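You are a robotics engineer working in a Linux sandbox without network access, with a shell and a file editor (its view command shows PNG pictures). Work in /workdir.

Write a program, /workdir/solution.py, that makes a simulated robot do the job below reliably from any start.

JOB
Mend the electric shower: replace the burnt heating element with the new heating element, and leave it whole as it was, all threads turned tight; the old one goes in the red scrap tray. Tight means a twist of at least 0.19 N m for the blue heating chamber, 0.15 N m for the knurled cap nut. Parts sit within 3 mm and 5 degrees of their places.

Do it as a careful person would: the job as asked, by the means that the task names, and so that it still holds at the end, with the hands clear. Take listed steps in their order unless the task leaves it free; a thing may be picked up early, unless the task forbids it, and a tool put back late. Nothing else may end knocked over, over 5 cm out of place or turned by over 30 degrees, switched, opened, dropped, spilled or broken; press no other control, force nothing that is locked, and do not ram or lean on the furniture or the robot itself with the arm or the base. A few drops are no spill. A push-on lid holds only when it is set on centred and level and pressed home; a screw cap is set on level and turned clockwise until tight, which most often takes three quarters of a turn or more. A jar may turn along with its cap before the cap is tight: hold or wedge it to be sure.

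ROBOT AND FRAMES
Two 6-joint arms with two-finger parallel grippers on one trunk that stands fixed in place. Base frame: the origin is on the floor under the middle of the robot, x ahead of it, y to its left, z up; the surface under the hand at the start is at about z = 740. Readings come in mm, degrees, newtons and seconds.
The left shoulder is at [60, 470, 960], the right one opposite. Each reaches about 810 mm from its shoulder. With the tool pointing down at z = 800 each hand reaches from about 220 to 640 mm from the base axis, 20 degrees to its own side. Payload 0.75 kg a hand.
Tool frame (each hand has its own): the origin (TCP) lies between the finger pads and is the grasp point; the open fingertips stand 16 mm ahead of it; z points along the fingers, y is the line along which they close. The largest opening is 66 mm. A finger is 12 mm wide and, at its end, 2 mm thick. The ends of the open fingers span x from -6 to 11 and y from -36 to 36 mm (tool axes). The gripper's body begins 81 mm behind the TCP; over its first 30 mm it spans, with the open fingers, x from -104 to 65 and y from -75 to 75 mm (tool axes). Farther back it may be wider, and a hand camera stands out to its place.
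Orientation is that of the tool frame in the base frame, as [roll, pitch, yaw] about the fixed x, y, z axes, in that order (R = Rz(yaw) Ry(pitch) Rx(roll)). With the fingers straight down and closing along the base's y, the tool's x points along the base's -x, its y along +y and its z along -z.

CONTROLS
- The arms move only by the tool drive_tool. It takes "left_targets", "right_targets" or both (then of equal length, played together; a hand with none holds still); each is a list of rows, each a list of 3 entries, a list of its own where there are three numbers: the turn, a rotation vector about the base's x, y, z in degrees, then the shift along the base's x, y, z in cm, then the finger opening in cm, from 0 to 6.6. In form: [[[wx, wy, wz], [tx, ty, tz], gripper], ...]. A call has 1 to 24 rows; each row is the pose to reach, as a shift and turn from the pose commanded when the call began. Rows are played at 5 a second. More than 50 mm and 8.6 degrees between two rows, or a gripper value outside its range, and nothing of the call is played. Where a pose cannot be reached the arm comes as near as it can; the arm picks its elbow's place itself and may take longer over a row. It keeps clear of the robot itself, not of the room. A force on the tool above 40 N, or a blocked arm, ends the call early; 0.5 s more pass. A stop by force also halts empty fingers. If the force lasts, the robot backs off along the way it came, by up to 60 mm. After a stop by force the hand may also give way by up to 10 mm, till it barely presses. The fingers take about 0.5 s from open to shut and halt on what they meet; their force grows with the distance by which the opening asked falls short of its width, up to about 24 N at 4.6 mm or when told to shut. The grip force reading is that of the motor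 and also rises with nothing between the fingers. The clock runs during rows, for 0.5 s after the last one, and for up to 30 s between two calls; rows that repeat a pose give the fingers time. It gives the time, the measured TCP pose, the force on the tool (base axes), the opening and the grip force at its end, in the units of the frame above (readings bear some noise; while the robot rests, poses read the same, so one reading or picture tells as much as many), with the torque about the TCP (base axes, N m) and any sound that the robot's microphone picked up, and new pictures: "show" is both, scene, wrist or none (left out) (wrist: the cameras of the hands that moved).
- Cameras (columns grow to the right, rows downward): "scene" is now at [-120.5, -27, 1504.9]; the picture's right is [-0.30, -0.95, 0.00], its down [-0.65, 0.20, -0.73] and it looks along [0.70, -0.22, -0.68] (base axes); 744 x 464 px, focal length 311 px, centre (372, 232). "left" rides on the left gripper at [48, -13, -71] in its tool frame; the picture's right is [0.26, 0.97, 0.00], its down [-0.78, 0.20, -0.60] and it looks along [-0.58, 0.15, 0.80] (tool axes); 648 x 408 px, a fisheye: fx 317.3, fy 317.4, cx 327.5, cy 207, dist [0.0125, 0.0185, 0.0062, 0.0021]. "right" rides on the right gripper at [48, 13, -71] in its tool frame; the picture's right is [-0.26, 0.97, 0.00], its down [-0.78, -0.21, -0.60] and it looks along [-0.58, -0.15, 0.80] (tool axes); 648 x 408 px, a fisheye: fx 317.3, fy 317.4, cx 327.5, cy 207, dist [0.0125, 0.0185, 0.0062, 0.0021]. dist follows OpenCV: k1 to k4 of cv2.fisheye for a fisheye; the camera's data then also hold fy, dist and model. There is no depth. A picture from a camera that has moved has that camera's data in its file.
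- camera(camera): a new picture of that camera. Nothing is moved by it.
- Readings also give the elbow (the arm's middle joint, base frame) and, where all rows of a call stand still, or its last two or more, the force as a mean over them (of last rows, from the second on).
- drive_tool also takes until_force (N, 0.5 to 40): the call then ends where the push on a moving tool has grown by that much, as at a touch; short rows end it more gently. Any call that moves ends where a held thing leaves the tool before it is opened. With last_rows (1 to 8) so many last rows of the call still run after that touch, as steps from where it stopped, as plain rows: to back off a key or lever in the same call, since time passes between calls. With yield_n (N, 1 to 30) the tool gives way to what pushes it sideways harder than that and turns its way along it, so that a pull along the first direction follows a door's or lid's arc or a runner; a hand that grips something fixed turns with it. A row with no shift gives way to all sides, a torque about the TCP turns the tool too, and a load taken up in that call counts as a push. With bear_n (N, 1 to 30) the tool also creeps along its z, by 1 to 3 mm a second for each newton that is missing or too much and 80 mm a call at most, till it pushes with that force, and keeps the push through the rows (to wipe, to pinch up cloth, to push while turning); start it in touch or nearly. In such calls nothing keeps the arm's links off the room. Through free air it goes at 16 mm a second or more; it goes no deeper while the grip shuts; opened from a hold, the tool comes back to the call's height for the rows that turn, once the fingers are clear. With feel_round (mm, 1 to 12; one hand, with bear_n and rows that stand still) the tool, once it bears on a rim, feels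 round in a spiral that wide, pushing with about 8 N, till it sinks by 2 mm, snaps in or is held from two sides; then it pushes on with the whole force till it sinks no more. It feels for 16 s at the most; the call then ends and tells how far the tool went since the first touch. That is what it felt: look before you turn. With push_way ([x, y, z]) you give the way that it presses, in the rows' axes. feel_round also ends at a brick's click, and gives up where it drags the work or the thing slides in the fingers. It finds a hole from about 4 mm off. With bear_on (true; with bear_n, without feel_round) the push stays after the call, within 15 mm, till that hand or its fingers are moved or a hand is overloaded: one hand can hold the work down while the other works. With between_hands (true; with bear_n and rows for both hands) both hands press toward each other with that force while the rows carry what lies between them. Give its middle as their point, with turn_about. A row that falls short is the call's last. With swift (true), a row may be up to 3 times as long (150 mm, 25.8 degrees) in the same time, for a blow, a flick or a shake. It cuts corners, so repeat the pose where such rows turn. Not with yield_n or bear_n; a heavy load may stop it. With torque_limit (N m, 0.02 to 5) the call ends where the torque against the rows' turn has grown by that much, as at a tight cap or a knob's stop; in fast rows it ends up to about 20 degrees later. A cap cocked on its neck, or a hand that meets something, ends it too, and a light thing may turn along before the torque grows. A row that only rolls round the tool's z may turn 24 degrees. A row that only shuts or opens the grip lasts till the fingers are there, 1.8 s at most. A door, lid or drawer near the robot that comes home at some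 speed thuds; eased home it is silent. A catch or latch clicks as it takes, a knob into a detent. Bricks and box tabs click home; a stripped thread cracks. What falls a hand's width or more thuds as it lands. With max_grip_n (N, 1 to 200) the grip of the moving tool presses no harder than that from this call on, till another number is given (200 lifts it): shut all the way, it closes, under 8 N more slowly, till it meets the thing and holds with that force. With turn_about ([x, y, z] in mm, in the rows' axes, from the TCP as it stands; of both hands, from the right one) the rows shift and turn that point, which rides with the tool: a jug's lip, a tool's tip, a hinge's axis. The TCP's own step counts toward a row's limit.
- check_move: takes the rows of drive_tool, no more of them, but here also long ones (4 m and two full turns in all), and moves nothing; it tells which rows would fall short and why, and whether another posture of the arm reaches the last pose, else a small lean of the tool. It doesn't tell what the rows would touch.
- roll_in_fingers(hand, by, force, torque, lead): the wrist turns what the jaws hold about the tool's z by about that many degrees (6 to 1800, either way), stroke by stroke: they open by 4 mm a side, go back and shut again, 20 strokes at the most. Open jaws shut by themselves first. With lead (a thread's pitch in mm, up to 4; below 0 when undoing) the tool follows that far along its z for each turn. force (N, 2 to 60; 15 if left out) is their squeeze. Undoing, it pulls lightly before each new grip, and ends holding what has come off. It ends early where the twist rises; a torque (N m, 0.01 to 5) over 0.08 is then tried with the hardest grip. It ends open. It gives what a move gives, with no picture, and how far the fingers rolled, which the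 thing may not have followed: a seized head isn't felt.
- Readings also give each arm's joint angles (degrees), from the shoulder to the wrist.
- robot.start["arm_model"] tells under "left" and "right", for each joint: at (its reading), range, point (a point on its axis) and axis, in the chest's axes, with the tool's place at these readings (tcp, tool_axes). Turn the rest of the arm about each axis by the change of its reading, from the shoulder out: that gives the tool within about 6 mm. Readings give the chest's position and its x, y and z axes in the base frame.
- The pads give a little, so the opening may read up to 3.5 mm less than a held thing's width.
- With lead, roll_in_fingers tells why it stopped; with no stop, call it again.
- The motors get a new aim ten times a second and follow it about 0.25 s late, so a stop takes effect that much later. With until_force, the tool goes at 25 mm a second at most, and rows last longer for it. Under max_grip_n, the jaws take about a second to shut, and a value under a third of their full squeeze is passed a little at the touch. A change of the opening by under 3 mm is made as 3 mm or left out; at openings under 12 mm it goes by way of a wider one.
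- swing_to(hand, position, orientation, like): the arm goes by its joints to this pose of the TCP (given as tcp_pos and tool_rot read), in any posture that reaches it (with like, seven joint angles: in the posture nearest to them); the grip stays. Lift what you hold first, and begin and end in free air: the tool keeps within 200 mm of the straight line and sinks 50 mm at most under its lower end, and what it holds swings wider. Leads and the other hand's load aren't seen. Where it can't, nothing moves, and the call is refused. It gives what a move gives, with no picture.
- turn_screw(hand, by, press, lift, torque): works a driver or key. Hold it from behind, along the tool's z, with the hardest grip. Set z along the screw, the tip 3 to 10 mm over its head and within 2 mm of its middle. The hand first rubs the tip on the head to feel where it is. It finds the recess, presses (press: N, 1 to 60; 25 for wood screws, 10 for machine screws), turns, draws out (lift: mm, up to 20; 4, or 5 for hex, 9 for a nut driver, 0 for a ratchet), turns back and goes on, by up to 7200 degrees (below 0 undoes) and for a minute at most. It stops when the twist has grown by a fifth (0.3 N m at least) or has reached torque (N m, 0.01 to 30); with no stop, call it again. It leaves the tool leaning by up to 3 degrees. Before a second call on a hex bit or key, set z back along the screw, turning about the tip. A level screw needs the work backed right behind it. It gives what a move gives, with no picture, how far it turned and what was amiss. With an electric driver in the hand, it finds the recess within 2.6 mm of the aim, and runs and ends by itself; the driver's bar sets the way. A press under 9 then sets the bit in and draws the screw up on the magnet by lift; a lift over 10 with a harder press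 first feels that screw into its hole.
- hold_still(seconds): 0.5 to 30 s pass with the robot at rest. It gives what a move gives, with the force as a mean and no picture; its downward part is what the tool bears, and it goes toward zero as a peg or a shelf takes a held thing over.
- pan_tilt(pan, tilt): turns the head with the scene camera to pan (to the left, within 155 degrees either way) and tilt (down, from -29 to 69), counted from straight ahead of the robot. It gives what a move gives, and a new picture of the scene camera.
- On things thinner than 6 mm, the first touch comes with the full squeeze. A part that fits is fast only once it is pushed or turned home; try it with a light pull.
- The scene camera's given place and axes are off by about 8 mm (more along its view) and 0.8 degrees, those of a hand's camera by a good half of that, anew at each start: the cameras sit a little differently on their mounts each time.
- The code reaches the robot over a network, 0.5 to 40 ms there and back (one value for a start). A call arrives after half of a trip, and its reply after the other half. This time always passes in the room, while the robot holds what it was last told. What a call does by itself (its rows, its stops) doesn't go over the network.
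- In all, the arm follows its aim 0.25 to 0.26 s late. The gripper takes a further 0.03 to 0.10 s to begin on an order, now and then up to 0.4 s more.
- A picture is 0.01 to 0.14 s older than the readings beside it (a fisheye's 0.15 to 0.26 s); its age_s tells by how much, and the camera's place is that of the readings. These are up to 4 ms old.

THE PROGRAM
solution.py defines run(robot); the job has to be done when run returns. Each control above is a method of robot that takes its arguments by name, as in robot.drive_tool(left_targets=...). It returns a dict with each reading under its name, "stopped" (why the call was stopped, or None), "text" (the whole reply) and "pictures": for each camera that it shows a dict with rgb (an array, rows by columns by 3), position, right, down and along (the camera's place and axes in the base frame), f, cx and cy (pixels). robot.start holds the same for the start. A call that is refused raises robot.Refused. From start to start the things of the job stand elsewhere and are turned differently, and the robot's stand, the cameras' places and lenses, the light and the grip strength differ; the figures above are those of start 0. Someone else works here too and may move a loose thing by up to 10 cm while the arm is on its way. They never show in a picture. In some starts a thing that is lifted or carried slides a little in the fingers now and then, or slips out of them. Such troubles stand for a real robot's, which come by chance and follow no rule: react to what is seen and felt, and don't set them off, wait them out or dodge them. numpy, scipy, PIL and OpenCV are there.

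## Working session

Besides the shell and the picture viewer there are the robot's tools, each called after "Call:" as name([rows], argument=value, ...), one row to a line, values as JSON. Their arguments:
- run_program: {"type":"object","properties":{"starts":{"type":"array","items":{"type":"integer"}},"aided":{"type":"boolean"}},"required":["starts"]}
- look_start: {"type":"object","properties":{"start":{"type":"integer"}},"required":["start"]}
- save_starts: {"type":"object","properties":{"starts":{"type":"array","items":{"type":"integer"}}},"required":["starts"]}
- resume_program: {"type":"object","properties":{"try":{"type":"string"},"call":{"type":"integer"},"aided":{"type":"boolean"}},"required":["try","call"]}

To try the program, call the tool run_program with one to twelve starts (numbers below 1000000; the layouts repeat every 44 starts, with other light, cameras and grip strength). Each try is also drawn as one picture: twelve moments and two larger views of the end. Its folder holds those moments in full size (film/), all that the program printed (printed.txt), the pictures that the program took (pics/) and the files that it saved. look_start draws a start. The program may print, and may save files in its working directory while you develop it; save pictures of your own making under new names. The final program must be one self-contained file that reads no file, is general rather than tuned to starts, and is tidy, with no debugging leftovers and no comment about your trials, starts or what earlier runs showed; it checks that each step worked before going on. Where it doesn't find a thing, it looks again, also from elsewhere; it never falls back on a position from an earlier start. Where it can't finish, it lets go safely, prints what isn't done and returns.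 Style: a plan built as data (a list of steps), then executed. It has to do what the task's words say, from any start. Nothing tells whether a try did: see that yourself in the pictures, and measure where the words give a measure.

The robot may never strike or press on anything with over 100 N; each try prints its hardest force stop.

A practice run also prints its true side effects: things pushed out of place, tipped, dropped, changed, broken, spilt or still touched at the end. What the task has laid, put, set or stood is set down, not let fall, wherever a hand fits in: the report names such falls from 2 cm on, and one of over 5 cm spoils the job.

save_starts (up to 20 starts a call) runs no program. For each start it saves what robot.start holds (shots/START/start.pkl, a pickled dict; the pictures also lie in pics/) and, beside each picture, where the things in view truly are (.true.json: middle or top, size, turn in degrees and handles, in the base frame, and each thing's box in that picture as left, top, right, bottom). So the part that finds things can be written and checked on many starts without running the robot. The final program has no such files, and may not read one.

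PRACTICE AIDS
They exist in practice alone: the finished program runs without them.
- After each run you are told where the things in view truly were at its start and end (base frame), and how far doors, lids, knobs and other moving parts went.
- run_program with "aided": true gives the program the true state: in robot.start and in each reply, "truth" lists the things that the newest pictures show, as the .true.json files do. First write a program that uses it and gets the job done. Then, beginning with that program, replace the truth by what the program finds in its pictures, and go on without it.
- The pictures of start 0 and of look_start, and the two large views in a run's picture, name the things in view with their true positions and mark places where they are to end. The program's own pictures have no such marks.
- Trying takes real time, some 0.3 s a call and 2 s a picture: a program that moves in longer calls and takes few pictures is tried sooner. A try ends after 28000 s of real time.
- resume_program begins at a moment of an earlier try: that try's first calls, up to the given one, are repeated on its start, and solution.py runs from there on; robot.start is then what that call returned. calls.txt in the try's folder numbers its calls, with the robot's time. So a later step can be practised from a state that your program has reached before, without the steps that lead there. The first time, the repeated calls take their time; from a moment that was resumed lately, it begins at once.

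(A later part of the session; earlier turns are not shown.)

Call:
run_program(starts=[4,0,6,13,17,9,1,3,5,7,19,29], aided=true)

```text
start 4: the program ran to its end; ended at 593 s after 382 calls; force stops 0; side effects: none; picture: runs/019_start4/film.png
truly, at the start (base frame, mm): grey spray plate middle [425.0, 145.0, 840.0], turned -90.0 degrees; new heating element middle [314.0, 136.0, 749.0], turned 166.0 degrees; knurled cap nut middle [425.0, 145.0, 868.0], turned -90.0 degrees; scrap top [356.0, -16.0, 744.0], turned 148.0 degrees; red scrap tray middle [356.0, -16.0, 752.0], turned 148.0 degrees; notched timber block middle [310.0, -300.0, 765.0], turned -86.0 degrees; red grommet middle [480.0, -260.0, 749.0], turned -90.0 degrees
truly, at the end (base frame, mm): grey spray plate middle [426.0, 144.0, 840.0], turned -90.0 degrees; knurled cap nut middle [425.0, 145.0, 868.0], turned 166.0 degrees; burnt heating element middle [356.0, -20.0, 767.0], turned -90.0 degrees; scrap top [356.0, -16.0, 744.0], turned 148.0 degrees; head track middle [310.0, -560.0, 755.0], turned -92.0 degrees; yellow conduit middle [394.0, -535.0, 762.0], turned -90.0 degrees; notched timber block middle [310.0, -300.0, 765.0], turned -86.0 degrees; punched steel stud middle [465.0, -340.0, 757.0], turned -3.0 degrees; red grommet middle [480.0, -260.0, 749.0], turned -90.0 degrees

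start 0: the program ran to its end; ended at 274 s after 145 calls; force stops 0; side effects: sh element is still touched; picture: runs/019_start0/film.png
truly, at the start (base frame, mm): grey spray plate middle [425.0, 45.0, 840.0], turned -90.0 degrees; new heating element middle [297.0, -214.0, 749.0], turned 53.0 degrees; knurled cap nut middle [425.0, 45.0, 868.0], turned -90.0 degrees; scrap top [417.0, -110.0, 744.0], turned 44.0 degrees; red scrap tray middle [417.0, -110.0, 752.0], turned 44.0 degrees; red grommet middle [480.0, -360.0, 749.0], turned -90.0 degrees; notched timber block middle [310.0, -400.0, 765.0], turned -86.0 degrees; punched steel stud middle [465.0, -440.0, 757.0], turned -3.0 degrees; leaflet middle [616.0, 43.0, 873.0], turned -93.0 degrees
truly, at the end (base frame, mm): grey spray plate middle [425.0, 45.0, 840.0], turned -90.0 degrees; new heating element middle [324.0, -472.0, 1059.0], turned 88.0 degrees; knurled cap nut middle [425.0, 45.0, 868.0], turned -90.0 degrees; scrap top [417.0, -110.0, 744.0], turned 44.0 degrees; notched timber block middle [310.0, -400.0, 765.0], turned -86.0 degrees; punched steel stud middle [465.0, -440.0, 757.0], turned -3.0 degrees; yellow conduit middle [394.0, -635.0, 762.0], turned -90.0 degrees; head track middle [310.0, -660.0, 755.0], turned -92.0 degrees; red grommet middle [480.0, -360.0, 749.0], turned -90.0 degrees
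trouble (stand the new element ready): the new element did not come to rest
trouble (stand the new element ready): the left arm is held up on its way
trouble (stand the new element ready): the left arm is held up on its way
trouble (stand the new element ready): the left arm is held up on its way
trouble (stand the new element ready): the new element is nowhere to be seen
not done: stand the new element ready; take off the cap nut; take off the spray plate; take off the heating ch

start 6: the program ran to its end; ended at 724 s after 436 calls; force stops 6, the hardest at 49 N; side effects: shower leaflet on the floor; tf grommet0 was pushed out of place; picture: runs/019_start6/film.png
truly, at the start (base frame, mm): grey spray plate middle [269.0, 262.0, 840.0], turned -45.0 degrees; new heating element middle [275.0, 45.0, 749.0], turned -46.0 degrees; knurled cap nut middle [269.0, 262.0, 868.0], turned -45.0 degrees; scrap top [402.0, 97.0, 744.0], turned -3.0 degrees; leaflet middle [476.0, 413.0, 873.0], turned -53.0 degrees; head track middle [686.0, -318.0, 755.0], turned -47.0 degrees; notched timber block middle [502.0, -134.0, 765.0], turned -41.0 degrees; red scrap tray middle [402.0, 97.0, 752.0], turned -3.0 degrees
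truly, at the end (base frame, mm): grey spray plate middle [501.0, 349.0, 758.0], turned -31.0 degrees; new heating element middle [359.0, 484.0, 749.0], turned 101.0 degrees; blue heating chamber middle [516.0, 166.0, 780.0], turned -103.0 degrees; knurled cap nut middle [446.0, 222.0, 750.0], turned 101.0 degrees; burnt heating element middle [383.0, 79.0, 767.0], turned -44.0 degrees; scrap top [384.0, 82.0, 744.0], turned 3.0 degrees
trouble (stand the new element ready): the left arm was stopped in row 24 (left hand): the force on the tool p
trouble (stand the new element ready): the new element slipped from the fingers
trouble (stand the new element ready): the left arm was stopped in row 9 (left hand): the force on the tool pa
trouble (stand the new element ready): the new element is nowhere to be seen
trouble (take off the cap nut): the left arm was stopped in row 3 (left hand): the held thing left the tool; t
trouble (take off the spray plate): the left arm was stopped in row 7 (left hand): the force on the tool chang
trouble (plug in the new element): no hand can get at the new element
trouble (plug in the new element): the new element is nowhere to be seen
trouble (plug in the new element): the new element is nowhere to be seen
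trouble (plug in the new element): the new element is nowhere to be seen
trouble (plug in the new element): no hand can get at the new element
not done: plug in the new element; screw on the heating chamber; set on the spray plate; screw on the cap nut;

start 13: the program ran to its end; ended at 450 s after 248 calls; force stops 0; side effects: none; picture: runs/019_start13/film.png
truly, at the start (base frame, mm): grey spray plate middle [375.0, -5.0, 840.0], turned -90.0 degrees; new heating element middle [262.0, 45.0, 749.0], turned -21.0 degrees; knurled cap nut middle [375.0, -5.0, 868.0], turned -90.0 degrees; scrap top [316.0, -173.0, 744.0], turned -156.0 degrees; red scrap tray middle [316.0, -173.0, 752.0], turned -156.0 degrees; red grommet middle [430.0, -410.0, 749.0], turned -90.0 degrees; notched timber block middle [260.0, -450.0, 765.0], turned -86.0 degrees; leaflet middle [604.0, -2.0, 873.0], turned -82.0 degrees
truly, at the end (base frame, mm): grey spray plate middle [342.0, 233.0, 758.0], turned -90.0 degrees; new heating element middle [262.0, 45.0, 749.0], turned -21.0 degrees; blue heating chamber middle [306.0, 123.0, 780.0], turned -166.0 degrees; knurled cap nut middle [381.0, 142.0, 750.0], turned 61.0 degrees; burnt heating element middle [302.0, -164.0, 767.0], turned -170.0 degrees; scrap top [316.0, -174.0, 744.0], turned -156.0 degrees; notched timber block middle [260.0, -450.0, 765.0], turned -86.0 degrees; punched steel stud middle [415.0, -490.0, 757.0], turned -3.0 degrees; red grommet middle [430.0, -410.0, 749.0], turned -90.0 degrees; yellow conduit middle [344.0, -685.0, 762.0], turned -90.0 degrees; head track middle [260.0, -710.0, 755.0], turned -92.0 degrees; red scrap tray middle [316.0, -174.0, 752.0], turned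 -156.0 degrees
trouble (plug in the new element): no hand can get at the new element
trouble (plug in the new element): no hand can get at the new element
trouble (plug in the new element): no hand can get at the new element
trouble (plug in the new element): no hand can get at the new element
trouble (plug in the new element): no hand can get at the new element
not done: plug in the new element; screw on the heating chamber; set on the spray plate; screw on the cap nut;

start 17: the program ran to its end; ended at 390 s after 243 calls; force stops 1, the hardest at 40 N; side effects: none; picture: runs/019_start17/film.png
truly, at the start (base frame, mm): grey spray plate middle [375.0, -5.0, 840.0], turned -90.0 degrees; new heating element middle [294.0, -129.0, 749.0], turned -66.0 degrees; knurled cap nut middle [375.0, -5.0, 868.0], turned -90.0 degrees; scrap top [353.0, -262.0, 744.0], turned -1.0 degrees; red scrap tray middle [353.0, -262.0, 752.0], turned -1.0 degrees; leaflet middle [620.0, 30.0, 873.0], turned -81.0 degrees; red grommet middle [430.0, -410.0, 749.0], turned -90.0 degrees; notched timber block middle [260.0, -450.0, 765.0], turned -86.0 degrees; punched steel stud middle [415.0, -490.0, 757.0], turned -3.0 degrees
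truly, at the end (base frame, mm): grey spray plate middle [376.0, -4.0, 840.0], turned -92.0 degrees; new heating element middle [391.0, 146.0, 763.0], turned 99.0 degrees; blue heating chamber middle [375.0, -5.0, 828.0], turned -90.0 degrees; knurled cap nut middle [319.0, 144.0, 750.0], turned 48.0 degrees; scrap top [353.0, -262.0, 744.0], turned -1.0 degrees; notched timber block middle [260.0, -450.0, 765.0], turned -86.0 degrees; punched steel stud middle [415.0, -490.0, 757.0], turned -3.0 degrees; red grommet middle [430.0, -410.0, 749.0], turned -90.0 degrees; yellow conduit middle [344.0, -685.0, 762.0], turned -90.0 degrees; red scrap tray middle [353.0, -262.0, 752.0], turned -1.0 degrees; head track middle [260.0, -710.0, 755.0], turned -92.0 degrees
trouble (stand the new element ready): the fingers missed the new element
trouble (take off the spray plate): the spray plate slipped from the fingers
trouble (take off the heating chamber): the left arm was stopped in row 5 (left hand): the force on the tool c
trouble (take off the heating chamber): the left arm was stopped in row 4 (left hand): the force on the tool c
trouble (take off the heating chamber): the left arm was stopped in row 2 (left hand): the force on the tool c
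trouble (take off the heating chamber): the left arm was stopped in row 4 (left hand): the force on the tool c
trouble (take off the heating chamber): the left arm was stopped in row 5 (left hand): the force on the tool c
not done: take off the heating chamber; see how the burnt element sits; put the burnt element in the scrap tra

start 9: the program ran to its end; ended at 99 s after 65 calls; force stops 0; side effects: none; picture: runs/019_start9/film.png
truly, at the start (base frame, mm): grey spray plate middle [425.0, 45.0, 840.0], turned -90.0 degrees; new heating element middle [559.0, -58.0, 749.0], turned 16.0 degrees; knurled cap nut middle [425.0, 45.0, 868.0], turned -90.0 degrees; scrap top [368.0, -206.0, 744.0], turned -64.0 degrees; red scrap tray middle [368.0, -206.0, 752.0], turned -64.0 degrees; notched timber block middle [310.0, -400.0, 765.0], turned -86.0 degrees; red grommet middle [480.0, -360.0, 749.0], turned -90.0 degrees; punched steel stud middle [465.0, -440.0, 757.0], turned -3.0 degrees; leaflet middle [713.0, -39.0, 873.0], turned -86.0 degrees
truly, at the end (base frame, mm): grey spray plate middle [425.0, 45.0, 840.0], turned -90.0 degrees; new heating element middle [559.0, -58.0, 749.0], turned 16.0 degrees; knurled cap nut middle [425.0, 45.0, 868.0], turned -90.0 degrees; scrap top [368.0, -206.0, 744.0], turned -64.0 degrees; notched timber block middle [310.0, -400.0, 765.0], turned -86.0 degrees; punched steel stud middle [465.0, -440.0, 757.0], turned -3.0 degrees; yellow conduit middle [394.0, -635.0, 762.0], turned -90.0 degrees; head track middle [310.0, -660.0, 755.0], turned -92.0 degrees; red grommet middle [480.0, -360.0, 749.0], turned -90.0 degrees; red scrap tray middle [368.0, -206.0, 752.0], turned -64.0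 degrees
trouble (stand the new element ready): the new element cannot be made out
trouble (stand the new element ready): the new element cannot be made out
trouble (stand the new element ready): the new element cannot be made out
trouble (stand the new element ready): the new element cannot be made out
trouble (stand the new element ready): the new element cannot be made out
not done: stand the new element ready; take off the cap nut; take off the spray plate; take off the heating ch

start 1: the program ran to its end; ended at 729 s after 448 calls; force stops 1, the hardest at 40 N; side effects: none; picture: runs/019_start1/film.png
truly, at the start (base frame, mm): grey spray plate middle [425.0, 45.0, 840.0], turned -90.0 degrees; new heating element middle [270.0, 22.0, 749.0], turned -171.0 degrees; knurled cap nut middle [425.0, 45.0, 868.0], turned -90.0 degrees; scrap top [354.0, -153.0, 744.0], turned -36.0 degrees; red scrap tray middle [354.0, -153.0, 752.0], turned -36.0 degrees; notched timber block middle [310.0, -400.0, 765.0], turned -86.0 degrees
truly, at the end (base frame, mm): grey spray plate middle [553.0, 273.0, 758.0], turned -169.0 degrees; new heating element middle [425.0, 45.0, 811.0], turned 91.0 degrees; blue heating chamber middle [484.0, 250.0, 768.0], turned -62.0 degrees; knurled cap nut middle [294.0, 17.0, 750.0], turned 37.0 degrees; burnt heating element middle [376.0, -132.0, 767.0], turned -170.0 degrees; scrap top [354.0, -153.0, 744.0], turned -36.0 degrees; notched timber block middle [310.0, -400.0, 765.0], turned -86.0 degrees; punched steel stud middle [465.0, -440.0, 757.0], turned -3.0 degrees; yellow conduit middle [394.0, -635.0, 762.0], turned -90.0 degrees; head track middle [310.0, -660.0, 755.0], turned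 -92.0 degrees; red grommet middle [480.0, -360.0, 749.0], turned -90.0 degrees
trouble (stand the new element ready): the left arm was stopped in row 3 (left hand): the force on the tool pa
trouble (take off the cap nut): the left arm is held up on its way
trouble (take off the heating chamber): the left arm is held up on its way
trouble (take off the heating chamber): the heating chamber slipped from the fingers
trouble (screw on the heating chamber): the heating chamber is nowhere to be seen
trouble (screw on the heating chamber): the left arm is held up on its way
trouble (screw on the heating chamber): the heating chamber is nowhere to be seen
trouble (screw on the heating chamber): the heating chamber is nowhere to be seen
trouble (screw on the heating chamber): the heating chamber is nowhere to be seen
not done: screw on the heating chamber; set on the spray plate; screw on the cap nut; take the hands clear

start 3: the program ran to its end; ended at 708 s after 453 calls; force stops 0; side effects: none; picture: runs/019_start3/film.png
truly, at the start (base frame, mm): grey spray plate middle [475.0, 95.0, 840.0], turned -90.0 degrees; new heating element middle [379.0, -27.0, 749.0], turned -177.0 degrees; knurled cap nut middle [475.0, 95.0, 868.0], turned -90.0 degrees; scrap top [482.0, -68.0, 744.0], turned -105.0 degrees; red scrap tray middle [482.0, -68.0, 752.0], turned -105.0 degrees; notched timber block middle [360.0, -350.0, 765.0], turned -86.0 degrees
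truly, at the end (base frame, mm): grey spray plate middle [476.0, 96.0, 840.0], turned -91.0 degrees; knurled cap nut middle [475.0, 95.0, 868.0], turned 134.0 degrees; burnt heating element middle [486.0, -69.0, 767.0], turned -117.0 degrees; scrap top [482.0, -68.0, 744.0], turned -105.0 degrees; notched timber block middle [360.0, -350.0, 765.0], turned -86.0 degrees; head track middle [360.0, -610.0, 755.0], turned -92.0 degrees; yellow conduit middle [444.0, -585.0, 762.0], turned -90.0 degrees; punched steel stud middle [515.0, -390.0, 757.0], turned -3.0 degrees; red grommet middle [530.0, -310.0, 749.0], turned -90.0 degrees
trouble (put the burnt element in the scrap tray): the left arm cannot reach [448. -89. 785.]
trouble (put the burnt element in the scrap tray): the tray is not where it was
trouble (put the burnt element in the scrap tray): the tray is not where it was

start 5: the program ran to its end; ended at 245 s after 175 calls; force stops 1, the hardest at 40 N; side effects: none; picture: runs/019_start5/film.png
truly, at the start (base frame, mm): grey spray plate middle [425.0, 45.0, 840.0], turned -90.0 degrees; new heating element middle [314.0, 60.0, 749.0], turned -102.0 degrees; knurled cap nut middle [425.0, 45.0, 868.0], turned -90.0 degrees; scrap top [371.0, -178.0, 744.0], turned -37.0 degrees; red scrap tray middle [371.0, -178.0, 752.0], turned -37.0 degrees; leaflet middle [604.0, -72.0, 873.0], turned -88.0 degrees; notched timber block middle [310.0, -400.0, 765.0], turned -86.0 degrees; red grommet middle [480.0, -360.0, 749.0], turned -90.0 degrees; punched steel stud middle [465.0, -440.0, 757.0], turned -3.0 degrees
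truly, at the end (base frame, mm): grey spray plate middle [426.0, 45.0, 840.0], turned -98.0 degrees; new heating element middle [426.0, 185.0, 763.0], turned 94.0 degrees; knurled cap nut middle [425.0, 45.0, 874.0], turned 68.0 degrees; scrap top [371.0, -178.0, 744.0], turned -37.0 degrees; notched timber block middle [310.0, -400.0, 765.0], turned -86.0 degrees; punched steel stud middle [465.0, -440.0, 757.0], turned -3.0 degrees; yellow conduit middle [394.0, -635.0, 762.0], turned -90.0 degrees; head track middle [310.0, -660.0, 755.0], turned -92.0 degrees; red grommet middle [480.0, -360.0, 749.0], turned -90.0 degrees; red scrap tray middle [371.0, -178.0, 752.0], turned -37.0 degrees
trouble (stand the new element ready): the fingers missed the new element
trouble (take off the cap nut): the cap nut slipped from the fingers
trouble (take off the spray plate): the left arm was stopped in row 6 (left hand): the force on the tool chang
trouble (take off the spray plate): the left arm was stopped in row 6 (left hand): the force on the tool chang
trouble (take off the spray plate): the left arm was stopped in row 6 (left hand): the force on the tool chang
trouble (take off the spray plate): the left arm was stopped in row 6 (left hand): the force on the tool chang
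trouble (take off the spray plate): the left arm was stopped in row 6 (left hand): the force on the tool chang
not done: take off the spray plate; take off the heating chamber; see how the burnt element sits; put the burn

start 7: the program ran to its end; ended at 764 s after 484 calls; force stops 0; side effects: none; picture: runs/019_start7/film.png
truly, at the start (base frame, mm): grey spray plate middle [425.0, 95.0, 840.0], turned -90.0 degrees; new heating element middle [399.0, -5.0, 749.0], turned -67.0 degrees; knurled cap nut middle [425.0, 95.0, 868.0], turned -90.0 degrees; scrap top [318.0, -164.0, 744.0], turned -75.0 degrees; red scrap tray middle [318.0, -164.0, 752.0], turned -75.0 degrees; notched timber block middle [310.0, -350.0, 765.0], turned -86.0 degrees
truly, at the end (base frame, mm): grey spray plate middle [425.0, 96.0, 840.0], turned -90.0 degrees; knurled cap nut middle [425.0, 95.0, 868.0], turned 160.0 degrees; burnt heating element middle [318.0, -164.0, 767.0], turned 59.0 degrees; scrap top [318.0, -164.0, 744.0], turned -75.0 degrees; notched timber block middle [310.0, -350.0, 765.0], turned -86.0 degrees; yellow conduit middle [394.0, -585.0, 762.0], turned -90.0 degrees; head track middle [310.0, -610.0, 755.0], turned -92.0 degrees; punched steel stud middle [465.0, -390.0, 757.0], turned -3.0 degrees; red grommet middle [480.0, -310.0, 749.0], turned -90.0 degrees
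trouble (put the burnt element in the scrap tray): the tray is not where it was
trouble (put the burnt element in the scrap tray): the tray is not where it was
trouble (put the burnt element in the scrap tray): the tray is not where it was
trouble (put the burnt element in the scrap tray): the left arm cannot reach [501. -63. 783.]

start 19: the program ran to its end; ended at 721 s after 460 calls; force stops 0; side effects: none; picture: runs/019_start19/film.png
truly, at the start (base frame, mm): grey spray plate middle [425.0, 45.0, 840.0], turned -90.0 degrees; new heating element middle [407.0, -268.0, 749.0], turned 46.0 degrees; knurled cap nut middle [425.0, 45.0, 868.0], turned -90.0 degrees; scrap top [417.0, -132.0, 744.0], turned 93.0 degrees; red scrap tray middle [417.0, -132.0, 752.0], turned 93.0 degrees; leaflet middle [642.0, 133.0, 873.0], turned -97.0 degrees; notched timber block middle [310.0, -400.0, 765.0], turned -86.0 degrees; red grommet middle [480.0, -360.0, 749.0], turned -90.0 degrees
truly, at the end (base frame, mm): grey spray plate middle [426.0, 46.0, 840.0], turned -91.0 degrees; knurled cap nut middle [425.0, 45.0, 868.0], turned 171.0 degrees; burnt heating element middle [414.0, -127.0, 767.0], turned -150.0 degrees; scrap top [417.0, -132.0, 744.0], turned 93.0 degrees; notched timber block middle [310.0, -400.0, 765.0], turned -86.0 degrees; punched steel stud middle [465.0, -440.0, 757.0], turned -3.0 degrees; yellow conduit middle [394.0, -635.0, 762.0], turned -90.0 degrees; head track middle [310.0, -660.0, 755.0], turned -92.0 degrees; red grommet middle [480.0, -360.0, 749.0], turned -90.0 degrees
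trouble (plug in the new element): row 1 steps farther than a row can; nothing moved

start 29: the program ran to its end; ended at 590 s after 357 calls; force stops 0; side effects: none; picture: runs/019_start29/film.png
truly, at the start (base frame, mm): grey spray plate middle [525.0, 195.0, 840.0], turned -90.0 degrees; new heating element middle [390.0, 141.0, 749.0], turned 158.0 degrees; knurled cap nut middle [525.0, 195.0, 868.0], turned -90.0 degrees; scrap top [533.0, 14.0, 744.0], turned 105.0 degrees; notched timber block middle [410.0, -250.0, 765.0], turned -86.0 degrees; red scrap tray middle [533.0, 14.0, 752.0], turned 105.0 degrees; red grommet middle [580.0, -210.0, 749.0], turned -90.0 degrees
truly, at the end (base frame, mm): grey spray plate middle [418.0, 444.0, 758.0], turned -91.0 degrees; blue heating chamber middle [525.0, 195.0, 828.0], turned -29.0 degrees; knurled cap nut middle [442.0, 340.0, 750.0], turned 51.0 degrees; burnt heating element middle [532.0, 11.0, 767.0], turned 170.0 degrees; scrap top [533.0, 14.0, 744.0], turned 105.0 degrees; head track middle [410.0, -510.0, 755.0], turned -92.0 degrees; yellow conduit middle [494.0, -485.0, 762.0], turned -90.0 degrees; notched timber block middle [410.0, -250.0, 765.0], turned -86.0 degrees; punched steel stud middle [565.0, -290.0, 757.0], turned -3.0 degrees
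trouble (screw on the heating chamber): the heating chamber lies askew in the fingers
trouble (set on the spray plate): the spray plate is not where it was
trouble (set on the spray plate): no hand can get at the spray plate
trouble (set on the spray plate): no hand can get at the spray plate
trouble (set on the spray plate): no hand can get at the spray plate
trouble (set on the spray plate): no hand can get at the spray plate
not done: set on the spray plate; screw on the cap nut; take the hands clear
```

```bash
cd /workdir && ls && wc -l src/*.py && cat src/a_geom.py src/b_arm.py
```

```text
ed.py
ex2.py
lg.sh
m.png
m0.png
m1.png
m2.png
mk.sh
old
pics
pp.py
runs
shots
solution.py
src
start0
t1.py
t2.py
t3.py
t_scene.py
tools.py
tr.sh
  156 src/a_geom.py
  290 src/b_arm.py
   83 src/c_plate.py
  139 src/d_shapes.py
   67 src/dbg.py
  182 src/e_bench.py
  112 src/f_parts.py
  318 src/g_hands.py
  385 src/h_job.py
 1732 total
from collections import namedtuple
from functools import cached_property, lru_cache
from itertools import product

import cv2
import numpy as np
from numpy.linalg import inv, norm
from scipy import ndimage
from scipy.optimize import least_squares
from scipy.spatial import cKDTree
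from scipy.spatial.transform import Rotation

UP = np.array([0.0, 0.0, 1.0])
DOWN = np.diag([-1.0, 1.0, -1.0])


class Trouble(Exception):
    """A step did not work."""


# ---------------------------------------------------------------- geometry (mm, degrees)

def turn(vector):
    return Rotation.from_rotvec(np.array(vector, float), degrees=True).as_matrix()


def turn_of(matrix):
    return Rotation.from_matrix(matrix).as_rotvec(degrees=True)


def rot_y(angle):
    c, s = np.cos(np.radians(angle)), np.sin(np.radians(angle))
    return np.array([[c, 0, s], [0, 1.0, 0], [-s, 0, c]])


def rot_z(angle):
    c, s = np.cos(np.radians(angle)), np.sin(np.radians(angle))
    return np.array([[c, -s, 0], [s, c, 0], [0, 0, 1.0]])


def frame(rotation=np.eye(3), place=(0, 0, 0)):
    pose = np.eye(4)
    pose[:3, :3], pose[:3, 3] = rotation, place
    return pose


def frame_of(six):
    return frame(turn(six[3:6]), six[:3])


def six_of(pose):
    return np.r_[pose[:3, 3], turn_of(pose[:3, :3])]


def carry(pose, points):
    return np.asarray(points, float) @ pose[:3, :3].T + pose[:3, 3]


def shifted(pose, shift):
    return frame(pose[:3, :3], pose[:3, 3] + shift)


def raised(pose, height):
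    return shifted(pose, height * UP)


def gap(pose, goal):
    """Shift and turn from one pose to another, in base axes."""
    return np.r_[goal[:3, 3] - pose[:3, 3], turn_of(goal[:3, :3] @ pose[:3, :3].T)]


def heading(vector):
    return np.degrees(np.arctan2(vector[1], vector[0]))


def wrap(angle, period=360.0):
    return (angle + period / 2) % period - period / 2


def unit(vector):
    return np.asarray(vector, float) / norm(vector)


def level(angle):
    return rot_z(angle)[:, 0]


def aim(place, yaw, lean=0.0, roll=0.0):
    """Tool pose at a place: pointing down, leaning toward a heading, rolled about its own axis."""
    return frame(rot_z(yaw) @ rot_y(-lean) @ rot_z(roll) @ DOWN, place)


def slope(pose):
    """Angle between a pose's z and the vertical line."""
    return np.degrees(np.arccos(min(1.0, abs(pose[2, 2]))))


# ---------------------------------------------------------------- pictures

class View:
    """A picture with its lens and the best known pose of its camera."""

    def __init__(self, picture, pose=None):
        self.rgb = picture["rgb"]
        self.focal = np.array([picture["f"], picture.get("fy", picture["f"])])
        self.centre = np.array([picture["cx"], picture["cy"]])
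        self.dist = picture.get("dist")
        u, _, v = np.linalg.svd(np.c_[picture["right"], picture["down"], picture["along"]])
        self.given = frame(u @ v, picture["position"])
        self.pose = self.given if pose is None else pose
        self.tool = self.width = self.joints = None

    @cached_property
    def tones(self):
        return cv2.GaussianBlur(np.log(self.rgb.astype(np.float32) + 25), (0, 0), 0.8)

    def bend(self, angle):
        k, square = self.dist, angle * angle
        return angle * (1 + square * (k[0] + square * (k[1] + square * (k[2] + square * k[3]))))

    def pixels(self, points, pose=None):
        pose = self.pose if pose is None else pose
        local = (np.asarray(points, float) - pose[:3, 3]) @ pose[:3, :3]
        if self.dist is None:
            return local[..., :2] / np.maximum(local[..., 2:], 1.0) * self.focal + self.centre
        side = np.hypot(local[..., 0], local[..., 1]) + 1e-9
        scale = self.bend(np.arctan2(side, local[..., 2])) / side
        return local[..., :2] * scale[..., None] * self.focal + self.centre

    def rays(self, pixels):
        flat = (np.asarray(pixels, float) - self.centre) / self.focal
        side = norm(flat, axis=-1, keepdims=True) + 1e-9
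        if self.dist is None:
            angle = np.arctan(side)
        else:
            angles = np.linspace(0, 1.6, 801)
            angle = np.interp(side, self.bend(angles), angles)
        return np.concatenate([flat / side * np.sin(angle), np.cos(angle)], -1) @ self.pose[:3, :3].T

    def on_level(self, pixels, height):
        rays = self.rays(pixels)
        return self.pose[:3, 3] + rays * (height - self.pose[2, 3]) / np.minimum(rays[..., 2:], -1e-3)

    def shows(self, pixels, margin=2):
        rows, columns = self.rgb.shape[:2]
        return ((pixels >= margin) & (pixels <= np.array([columns, rows]) - 1 - margin)).all(-1)


def sample(image, pixels):
    """Image values at an array of pixel places."""
    flat = np.asarray(pixels, np.float32).reshape(-1, 2)
    padded = np.resize(np.clip(flat, -9, 9999), (-(-len(flat) // 1024), 1024, 2))
    values = cv2.remap(image, padded, None, cv2.INTER_LINEAR, borderMode=cv2.BORDER_REPLICATE)
    return values.reshape((-1,) + image.shape[2:])[:len(flat)].reshape(np.shape(pixels)[:-1] + image.shape[2:])


# ---------------------------------------------------------------- arms

SIDE = {"left": -1, "right": 1}
UPPER_ARM, FOREARM, HAND = np.array([60.0, 0.0, 300.0]), 300.0, 199.7
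REACH = 599.0
JOINT_LOW = np.array([-170, -100, 14, -170, -100, -168.0])
JOINT_HIGH = np.array([170, 67, 170, 170, 121, 168.0])
# Friction leaves a joint at its command plus one of these, by the way it last moved.
LAG_RISING = np.array([-0.12, 0.30, -0.05, -0.15, -0.15, -0.22])
LAG_FALLING = np.array([0.17, 2.00, 0.70, 0.22, 0.30, 0.18])
LAG_AT_EASE = (LAG_RISING + LAG_FALLING) / 2
STIFFNESS = 7.0  # N m per degree, at shoulder and elbow
OPEN = 66.0
FINGER_END = 16.0


def shoulder(hand):
    return np.array([60.0, -470.0 * SIDE[hand], 960.0])


def forward(hand, joints, jacobian=False):
    """Tool pose at these joint angles; on request also its change per degree of each joint."""
    side, base = SIDE[hand], shoulder(hand)
    waist = rot_z(side * joints[0])
    upper = waist @ rot_y(joints[1])
    fore = upper @ rot_y(joints[2])
    rolled = fore @ rot_z(side * joints[3])
    bent = rolled @ rot_y(joints[4])
    elbow = base + upper @ UPPER_ARM
    wrist = elbow + fore[:, 2] * FOREARM
    pose = frame(bent @ rot_z(side * joints[5]), wrist + bent[:, 2] * HAND)
    if not jacobian:
        return pose
    axes = np.array([side * UP, waist[:, 1], waist[:, 1], side * fore[:, 2], rolled[:, 1], side * bent[:, 2]])
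    levers = pose[:3, 3] - np.array([base, base, elbow, wrist, wrist, wrist])
    return pose, np.vstack([np.radians(np.cross(axes, levers)).T, axes.T])


def inverse(hand, pose, near=None):
    """Joint angles for a tool pose (elbow up, wrist unflipped), or None if it is out of reach."""
    side = SIDE[hand]
    wrist = pose[:3, 3] - pose[:3, 2] * HAND - shoulder(hand)
    span, upper = norm(wrist), norm(UPPER_ARM)
    if not 150 < span < upper + FOREARM - 0.5:
        return None
    crook = np.degrees(np.arctan2(UPPER_ARM[0], UPPER_ARM[2]))
    at_shoulder = np.degrees(np.arccos((upper ** 2 + span ** 2 - FOREARM ** 2) / (2 * upper * span)))
    at_elbow = np.degrees(np.arccos((span ** 2 - upper ** 2 - FOREARM ** 2) / (2 * upper * FOREARM)))
    lift, bend = np.degrees(np.arccos(wrist[2] / span)) - at_shoulder - crook, at_elbow + crook
    rest = (rot_z(heading(wrist)) @ rot_y(lift + bend)).T @ pose[:3, :3]
    joints = np.array([side * heading(wrist), lift, bend, side * heading(rest[:, 2]),
                       np.degrees(np.arccos(np.clip(rest[2, 2], -1, 1))),
                       side * np.degrees(np.arctan2(rest[2, 1], -rest[2, 0]))])
    return joints if near is None else near + wrap(joints - near)


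def strain(joints):
    """How awkward a posture is; infinite at full stretch, near a joint's end or with a straight wrist."""
    roll, bend, spin = np.abs(joints[3:])
    if joints[2] < 31 or roll > 110 or not 20 < bend < 116 or spin > 163:
        return np.inf
    return 0.3 * max(0, 55 - joints[2]) + 0.3 * max(0, 50 - bend) + 0.05 * roll + 0.02 * spin


def finger_section(back):
    """Least x, greatest x and thickness of a finger (tool axes) this far from its end."""
    return -3 - 0.13 * back, 8 + 0.23 * back, 2 + 0.38 * back


@lru_cache
def hand_points(opening):
    """Points on the hand (tool frame), each with the room that it needs; the finger ends come first."""
    points = []
    for back in (0, 8, 16, 28, 42, 58, 76, 97):
        low, high, thick = finger_section(back)
        points += [(x, side * (opening / 2 + y), FINGER_END - back, 1.5 + back / 40)
                   for x in (low, high) for y in (0, thick) for side in (-1, 1)]
    points += [(x, y, z, 4) for x in (-25, 25) for y in range(-75, 76, 25) for z in (-81, -111)]
    points += [(x, y, z, 4) for x, z in ((64, -60), (40, -75), (65, -100), (-65, -83), (-104, -83), (-104, -130))
               for y in (-24, 0, 24)]
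    return np.array(points + [(0, 0, -140, 40), (0, 0, -HAND, 45)], float)


class Arm:
    """One arm: its readings, its calibration, and moves that make up for joint friction."""

    def __init__(self, robot, hand):
        self.robot, self.hand = robot, hand
        self.offsets, self.calibrated = np.zeros(6), False
        self.take(robot.start)
        self.given_mount = inv(forward(hand, self.joints)) @ View(robot.start["pictures"][hand]).given
        self.mount = self.given_mount
        self.command = self.joints - LAG_AT_EASE
        self.opening, self.load = OPEN, None

    def take(self, reply):
        """Keep a reply's readings; the tool pose refines the coarsely rounded joint angles."""
        self.stopped, self.text = reply["stopped"], reply["text"]
        self.reply = reply  # DEBUG
        read = lambda name: np.array(reply[f"{self.hand}_{name}"], float)
        joints = np.delete(read("joint angles"), 2)
        pose, jacobian = forward(self.hand, joints, True)
        tool = frame(Rotation.from_euler("xyz", read("tool_rot"), degrees=True).as_matrix(), read("tcp_pos"))
        weights = np.repeat([0.4, 0.7], 3)
        self.joints = joints + np.linalg.lstsq(np.vstack([jacobian * weights[:, None], np.eye(6)]),
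                                               np.r_[gap(pose, tool) * weights, np.zeros(6)], rcond=None)[0]
        self.force, self.torque, self.width = read("force"), read("ft_torque"), float(read("grip_width"))

    def pose_at(self, joints):
        return forward(self.hand, joints + self.offsets)

    @property
    def pose(self):
        return self.pose_at(self.joints)

    def solve(self, pose, near=None):
        """Joint readings at which the tool truly has this pose, or None."""
        joints = inverse(self.hand, pose, None if near is None else near + self.offsets)
        if joints is None:
            return None
        joints = joints - self.offsets
        return joints if (joints > JOINT_LOW).all() and (joints < JOINT_HIGH).all() else None

    def facing(self, place, roll=0.0, lean=0.0):
        """Tool pose at a place, leaning outward and rolled as seen from the shoulder."""
        return aim(place, heading(np.asarray(place) - shoulder(self.hand)), lean, roll)

    def wound(self, place, angle):
        """Tool pose at a place, pointing down, with the last joint at this reading."""
        return self.facing(place, -SIDE[self.hand] * (angle + self.offsets[5]))

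    def within_reach(self, pose):
        """The pose, drawn in toward the shoulder as far as it must be."""
        wrist = pose[:3, 3] - pose[:3, 2] * HAND - shoulder(self.hand)
        excess = norm(wrist[:2]) - np.sqrt(REACH ** 2 - wrist[2] ** 2)
        return shifted(pose, -max(0.0, excess) * level(heading(wrist)))

    def body(self, joints, opening):
        """Points on hand and forearm (base frame), and the room that each needs."""
        tool, points = self.pose_at(joints), hand_points(opening)
        wrist = carry(tool, points[-1, :3])
        forearm = rot_z(SIDE[self.hand] * joints[0]) @ rot_y(joints[1] + joints[2])[:, 2]
        return (np.vstack([carry(tool, points[:, :3]), wrist - np.outer([60, 120, 180], forearm)]),
                np.r_[points[:, 3], 35, 35, 35])

    def play(self, commands, opening=None, **options):
        """Send commanded joint angles as rows."""
        if opening is not None:
            self.opening = float(np.clip(opening, 0, OPEN))
        for first in range(0, len(commands), 24):
            part, start = commands[first:first + 24], forward(self.hand, self.command)
            steps = [gap(start, forward(self.hand, joints)) for joints in part]
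            rows = [[step[3:].tolist(), (step[:3] / 10).tolist(), self.opening / 10] for step in steps]
            self.take(self.robot.drive_tool(**{f"{self.hand}_targets": rows}, **options))
            self.command = part[-1].copy()
            if self.stopped or "bear_n" in options:
                self.command = self.joints - (0 if "measured one" in self.text else LAG_AT_EASE)
            trace(self, len(part), options)  # DEBUG
            if self.stopped:
                break

    def with_slack(self, path):
        """Commands under which the joints follow a path in spite of their friction."""
        commands, last, command = [], self.joints, self.command
        for joints in path:
            moves = np.abs(joints - last) > 0.04
            command = np.where(moves, joints - np.where(joints > last, LAG_RISING, LAG_FALLING), command)
            last = np.where(moves, joints, last)
            commands.append(command)
        return commands

    def paced(self, commands, step=45.0, swing=8.0):
        """The same commands with rows put in between wherever a step is too long."""
        rows, last = [], self.command
        for command in commands:
            change = gap(forward(self.hand, last), forward(self.hand, command))
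            count = int(max(norm(change[:3]) / step, norm(change[3:]) / swing)) + 1
            rows += [last + (command - last) * (i + 1) / count for i in range(count)]
            last = command
        return rows

    def line(self, goal, step):
        """Joint angles that take the tool along the straight line to a goal."""
        start, end, path = self.pose[:3, 3], self.solve(goal), []
        if end is not None:
            count = int(max(norm(goal[:3, 3] - start) / step, np.abs(end - self.joints).max() / 7.5)) + 1
            for share in np.arange(1, count + 1) / count:
                joints = self.joints + (end - self.joints) * share
                path.append(self.solve(frame(self.pose_at(joints)[:3, :3], start + (goal[:3, 3] - start) * share), joints))
        if end is None or any(joints is None for joints in path):
            raise Trouble(f"the {self.hand} arm cannot reach {goal[:3, 3].round()}")
        return path

    def upward(self, joints, height):
        """Joint angles that raise the tool from a posture to a height, as straight as reach allows."""
        pose, path = self.pose_at(joints), [joints]
        rise = height - pose[2, 3]
        for lift in np.linspace(0, rise, int(rise / 25) + 2)[1:] if rise > 1 else ():
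            higher = self.solve(self.within_reach(raised(pose, lift)), path[-1])
            if higher is None or higher[4] < 15:
                break
            path.append(higher)
        return path

    def across(self, start, end):
        """Joint angles in even steps from one posture to another."""
        count = int(max(norm(self.pose_at(end)[:3, 3] - self.pose_at(start)[:3, 3]) / 32,
                        np.abs(end - start).max() / 7)) + 1
        return list(np.linspace(start, end, count + 1))

    def follow(self, path, free=True, **options):
        """Run along joint angles. In free air, learn where each joint now stands in its slack."""
        before = self.joints
        rows = self.paced(self.with_slack(path))
        self.play(rows + rows[-1:], **options)
        if free and not self.stopped:
            last = path[-1] - ([before] + path)[max(0, len(path) - 3)]
            lag = np.clip(self.joints - self.command, LAG_RISING, LAG_FALLING)
            moved = (np.abs(self.joints - before) > 0.08) & (np.abs(last) > 0.04)
            self.command = self.joints - np.where(moved, np.where(last > 0, LAG_RISING, LAG_FALLING), lag)

    def move(self, goal, step=35.0, **options):
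        self.follow(self.line(goal, step), **options)

    def settle(self, goal, sideways=0.9, upright=1.5, tries=6):
        """Correct the pose until the tool stands at the goal; the last sideways bit is the wrist's."""
        for _ in range(tries):
            miss = gap(self.pose, goal)
            if abs(miss[2]) > upright or norm(miss[:2]) > 2.5 or norm(miss[3:]) > 0.9:
                self.move(goal)
            elif norm(miss[:2]) > sideways:
                jacobian = forward(self.hand, self.joints + self.offsets, True)[1]
                nudge = np.linalg.lstsq(jacobian[np.ix_([0, 1, 5], [3, 4, 5])], miss[[0, 1, 5]], rcond=0.02)[0]
                self.follow([self.joints + np.r_[0, 0, 0, nudge]])
            else:
                break

    def relax(self):
        """Bring the commands to the middle of the joints' slack, so that nothing creeps or presses."""
        self.play([self.joints - LAG_AT_EASE])

    def lower(self, goal, over, under):
        """Go down in short stages, from `over` a pose to `under` it; tells whether something stopped the tool."""
        for height in np.linspace(over - 3.5, -under, int((over + under - 4) // 5.5) + 2):
            before = self.pose[2, 3]
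            self.follow(self.line(raised(goal, height), 3), free=False)
            short, stuck = self.pose[2, 3] - goal[2, 3] - height, self.pose[2, 3] > before - 1
            if self.stopped or short > 1.8 and self.force[2] > 4.5 or short > 3 and stuck:
                return True
        return False

    def lean_on(self, force):
        """Change of the commands that presses the tool straight down with this force."""
        levers = np.degrees(forward(self.hand, self.joints, True)[1][2]) / 1000
        return -force * levers / STIFFNESS * [0, 1, 1, 0, 0, 0]

    def bear(self, force):
        """Press straight down on what the tool touches."""
        self.play([np.where([0, 1, 0, 0, 0, 0], self.joints - LAG_RISING, self.command) + self.lean_on(0.6 * force)])
        for _ in range(5):
            if self.stopped or self.force[2] > force - 2:
                break
            self.play([self.command + self.lean_on(min(force - self.force[2], 10))])

    def roll(self, angle, step=22.0, sink=0.0, **options):
        """Turn the last joint to a reading, while the command sinks by some millimetres."""
        sinking = np.array([0, -sink / forward(self.hand, self.joints, True)[1][2, 1], 0, 0, 0, 0])
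        change = np.r_[sinking[:5], angle - self.command[5]]
        count = int(abs(change[5]) / step) + 1
        self.play([self.command + change * (i + 1) / count for i in range(count)], **options)

    def grip(self, opening):
        """Set the fingers with the arm at ease; gives the width that they stop at."""
        if opening != self.opening:
            self.play([self.joints - LAG_AT_EASE] * 2, opening)
        return self.width

    def look(self):
        """A picture from the hand, taken at rest."""
        for _ in range(3):
            before = self.pose
            self.play([self.command])
            if norm(gap(before, self.pose)[:3]) < 0.7:
                break
        view = View(self.robot.camera(camera=self.hand)["pictures"][self.hand], self.pose @ self.mount)
        view.joints, view.tool, view.width = self.joints, self.pose, self.width
        keep(view, self)  # DEBUG
        return view
```

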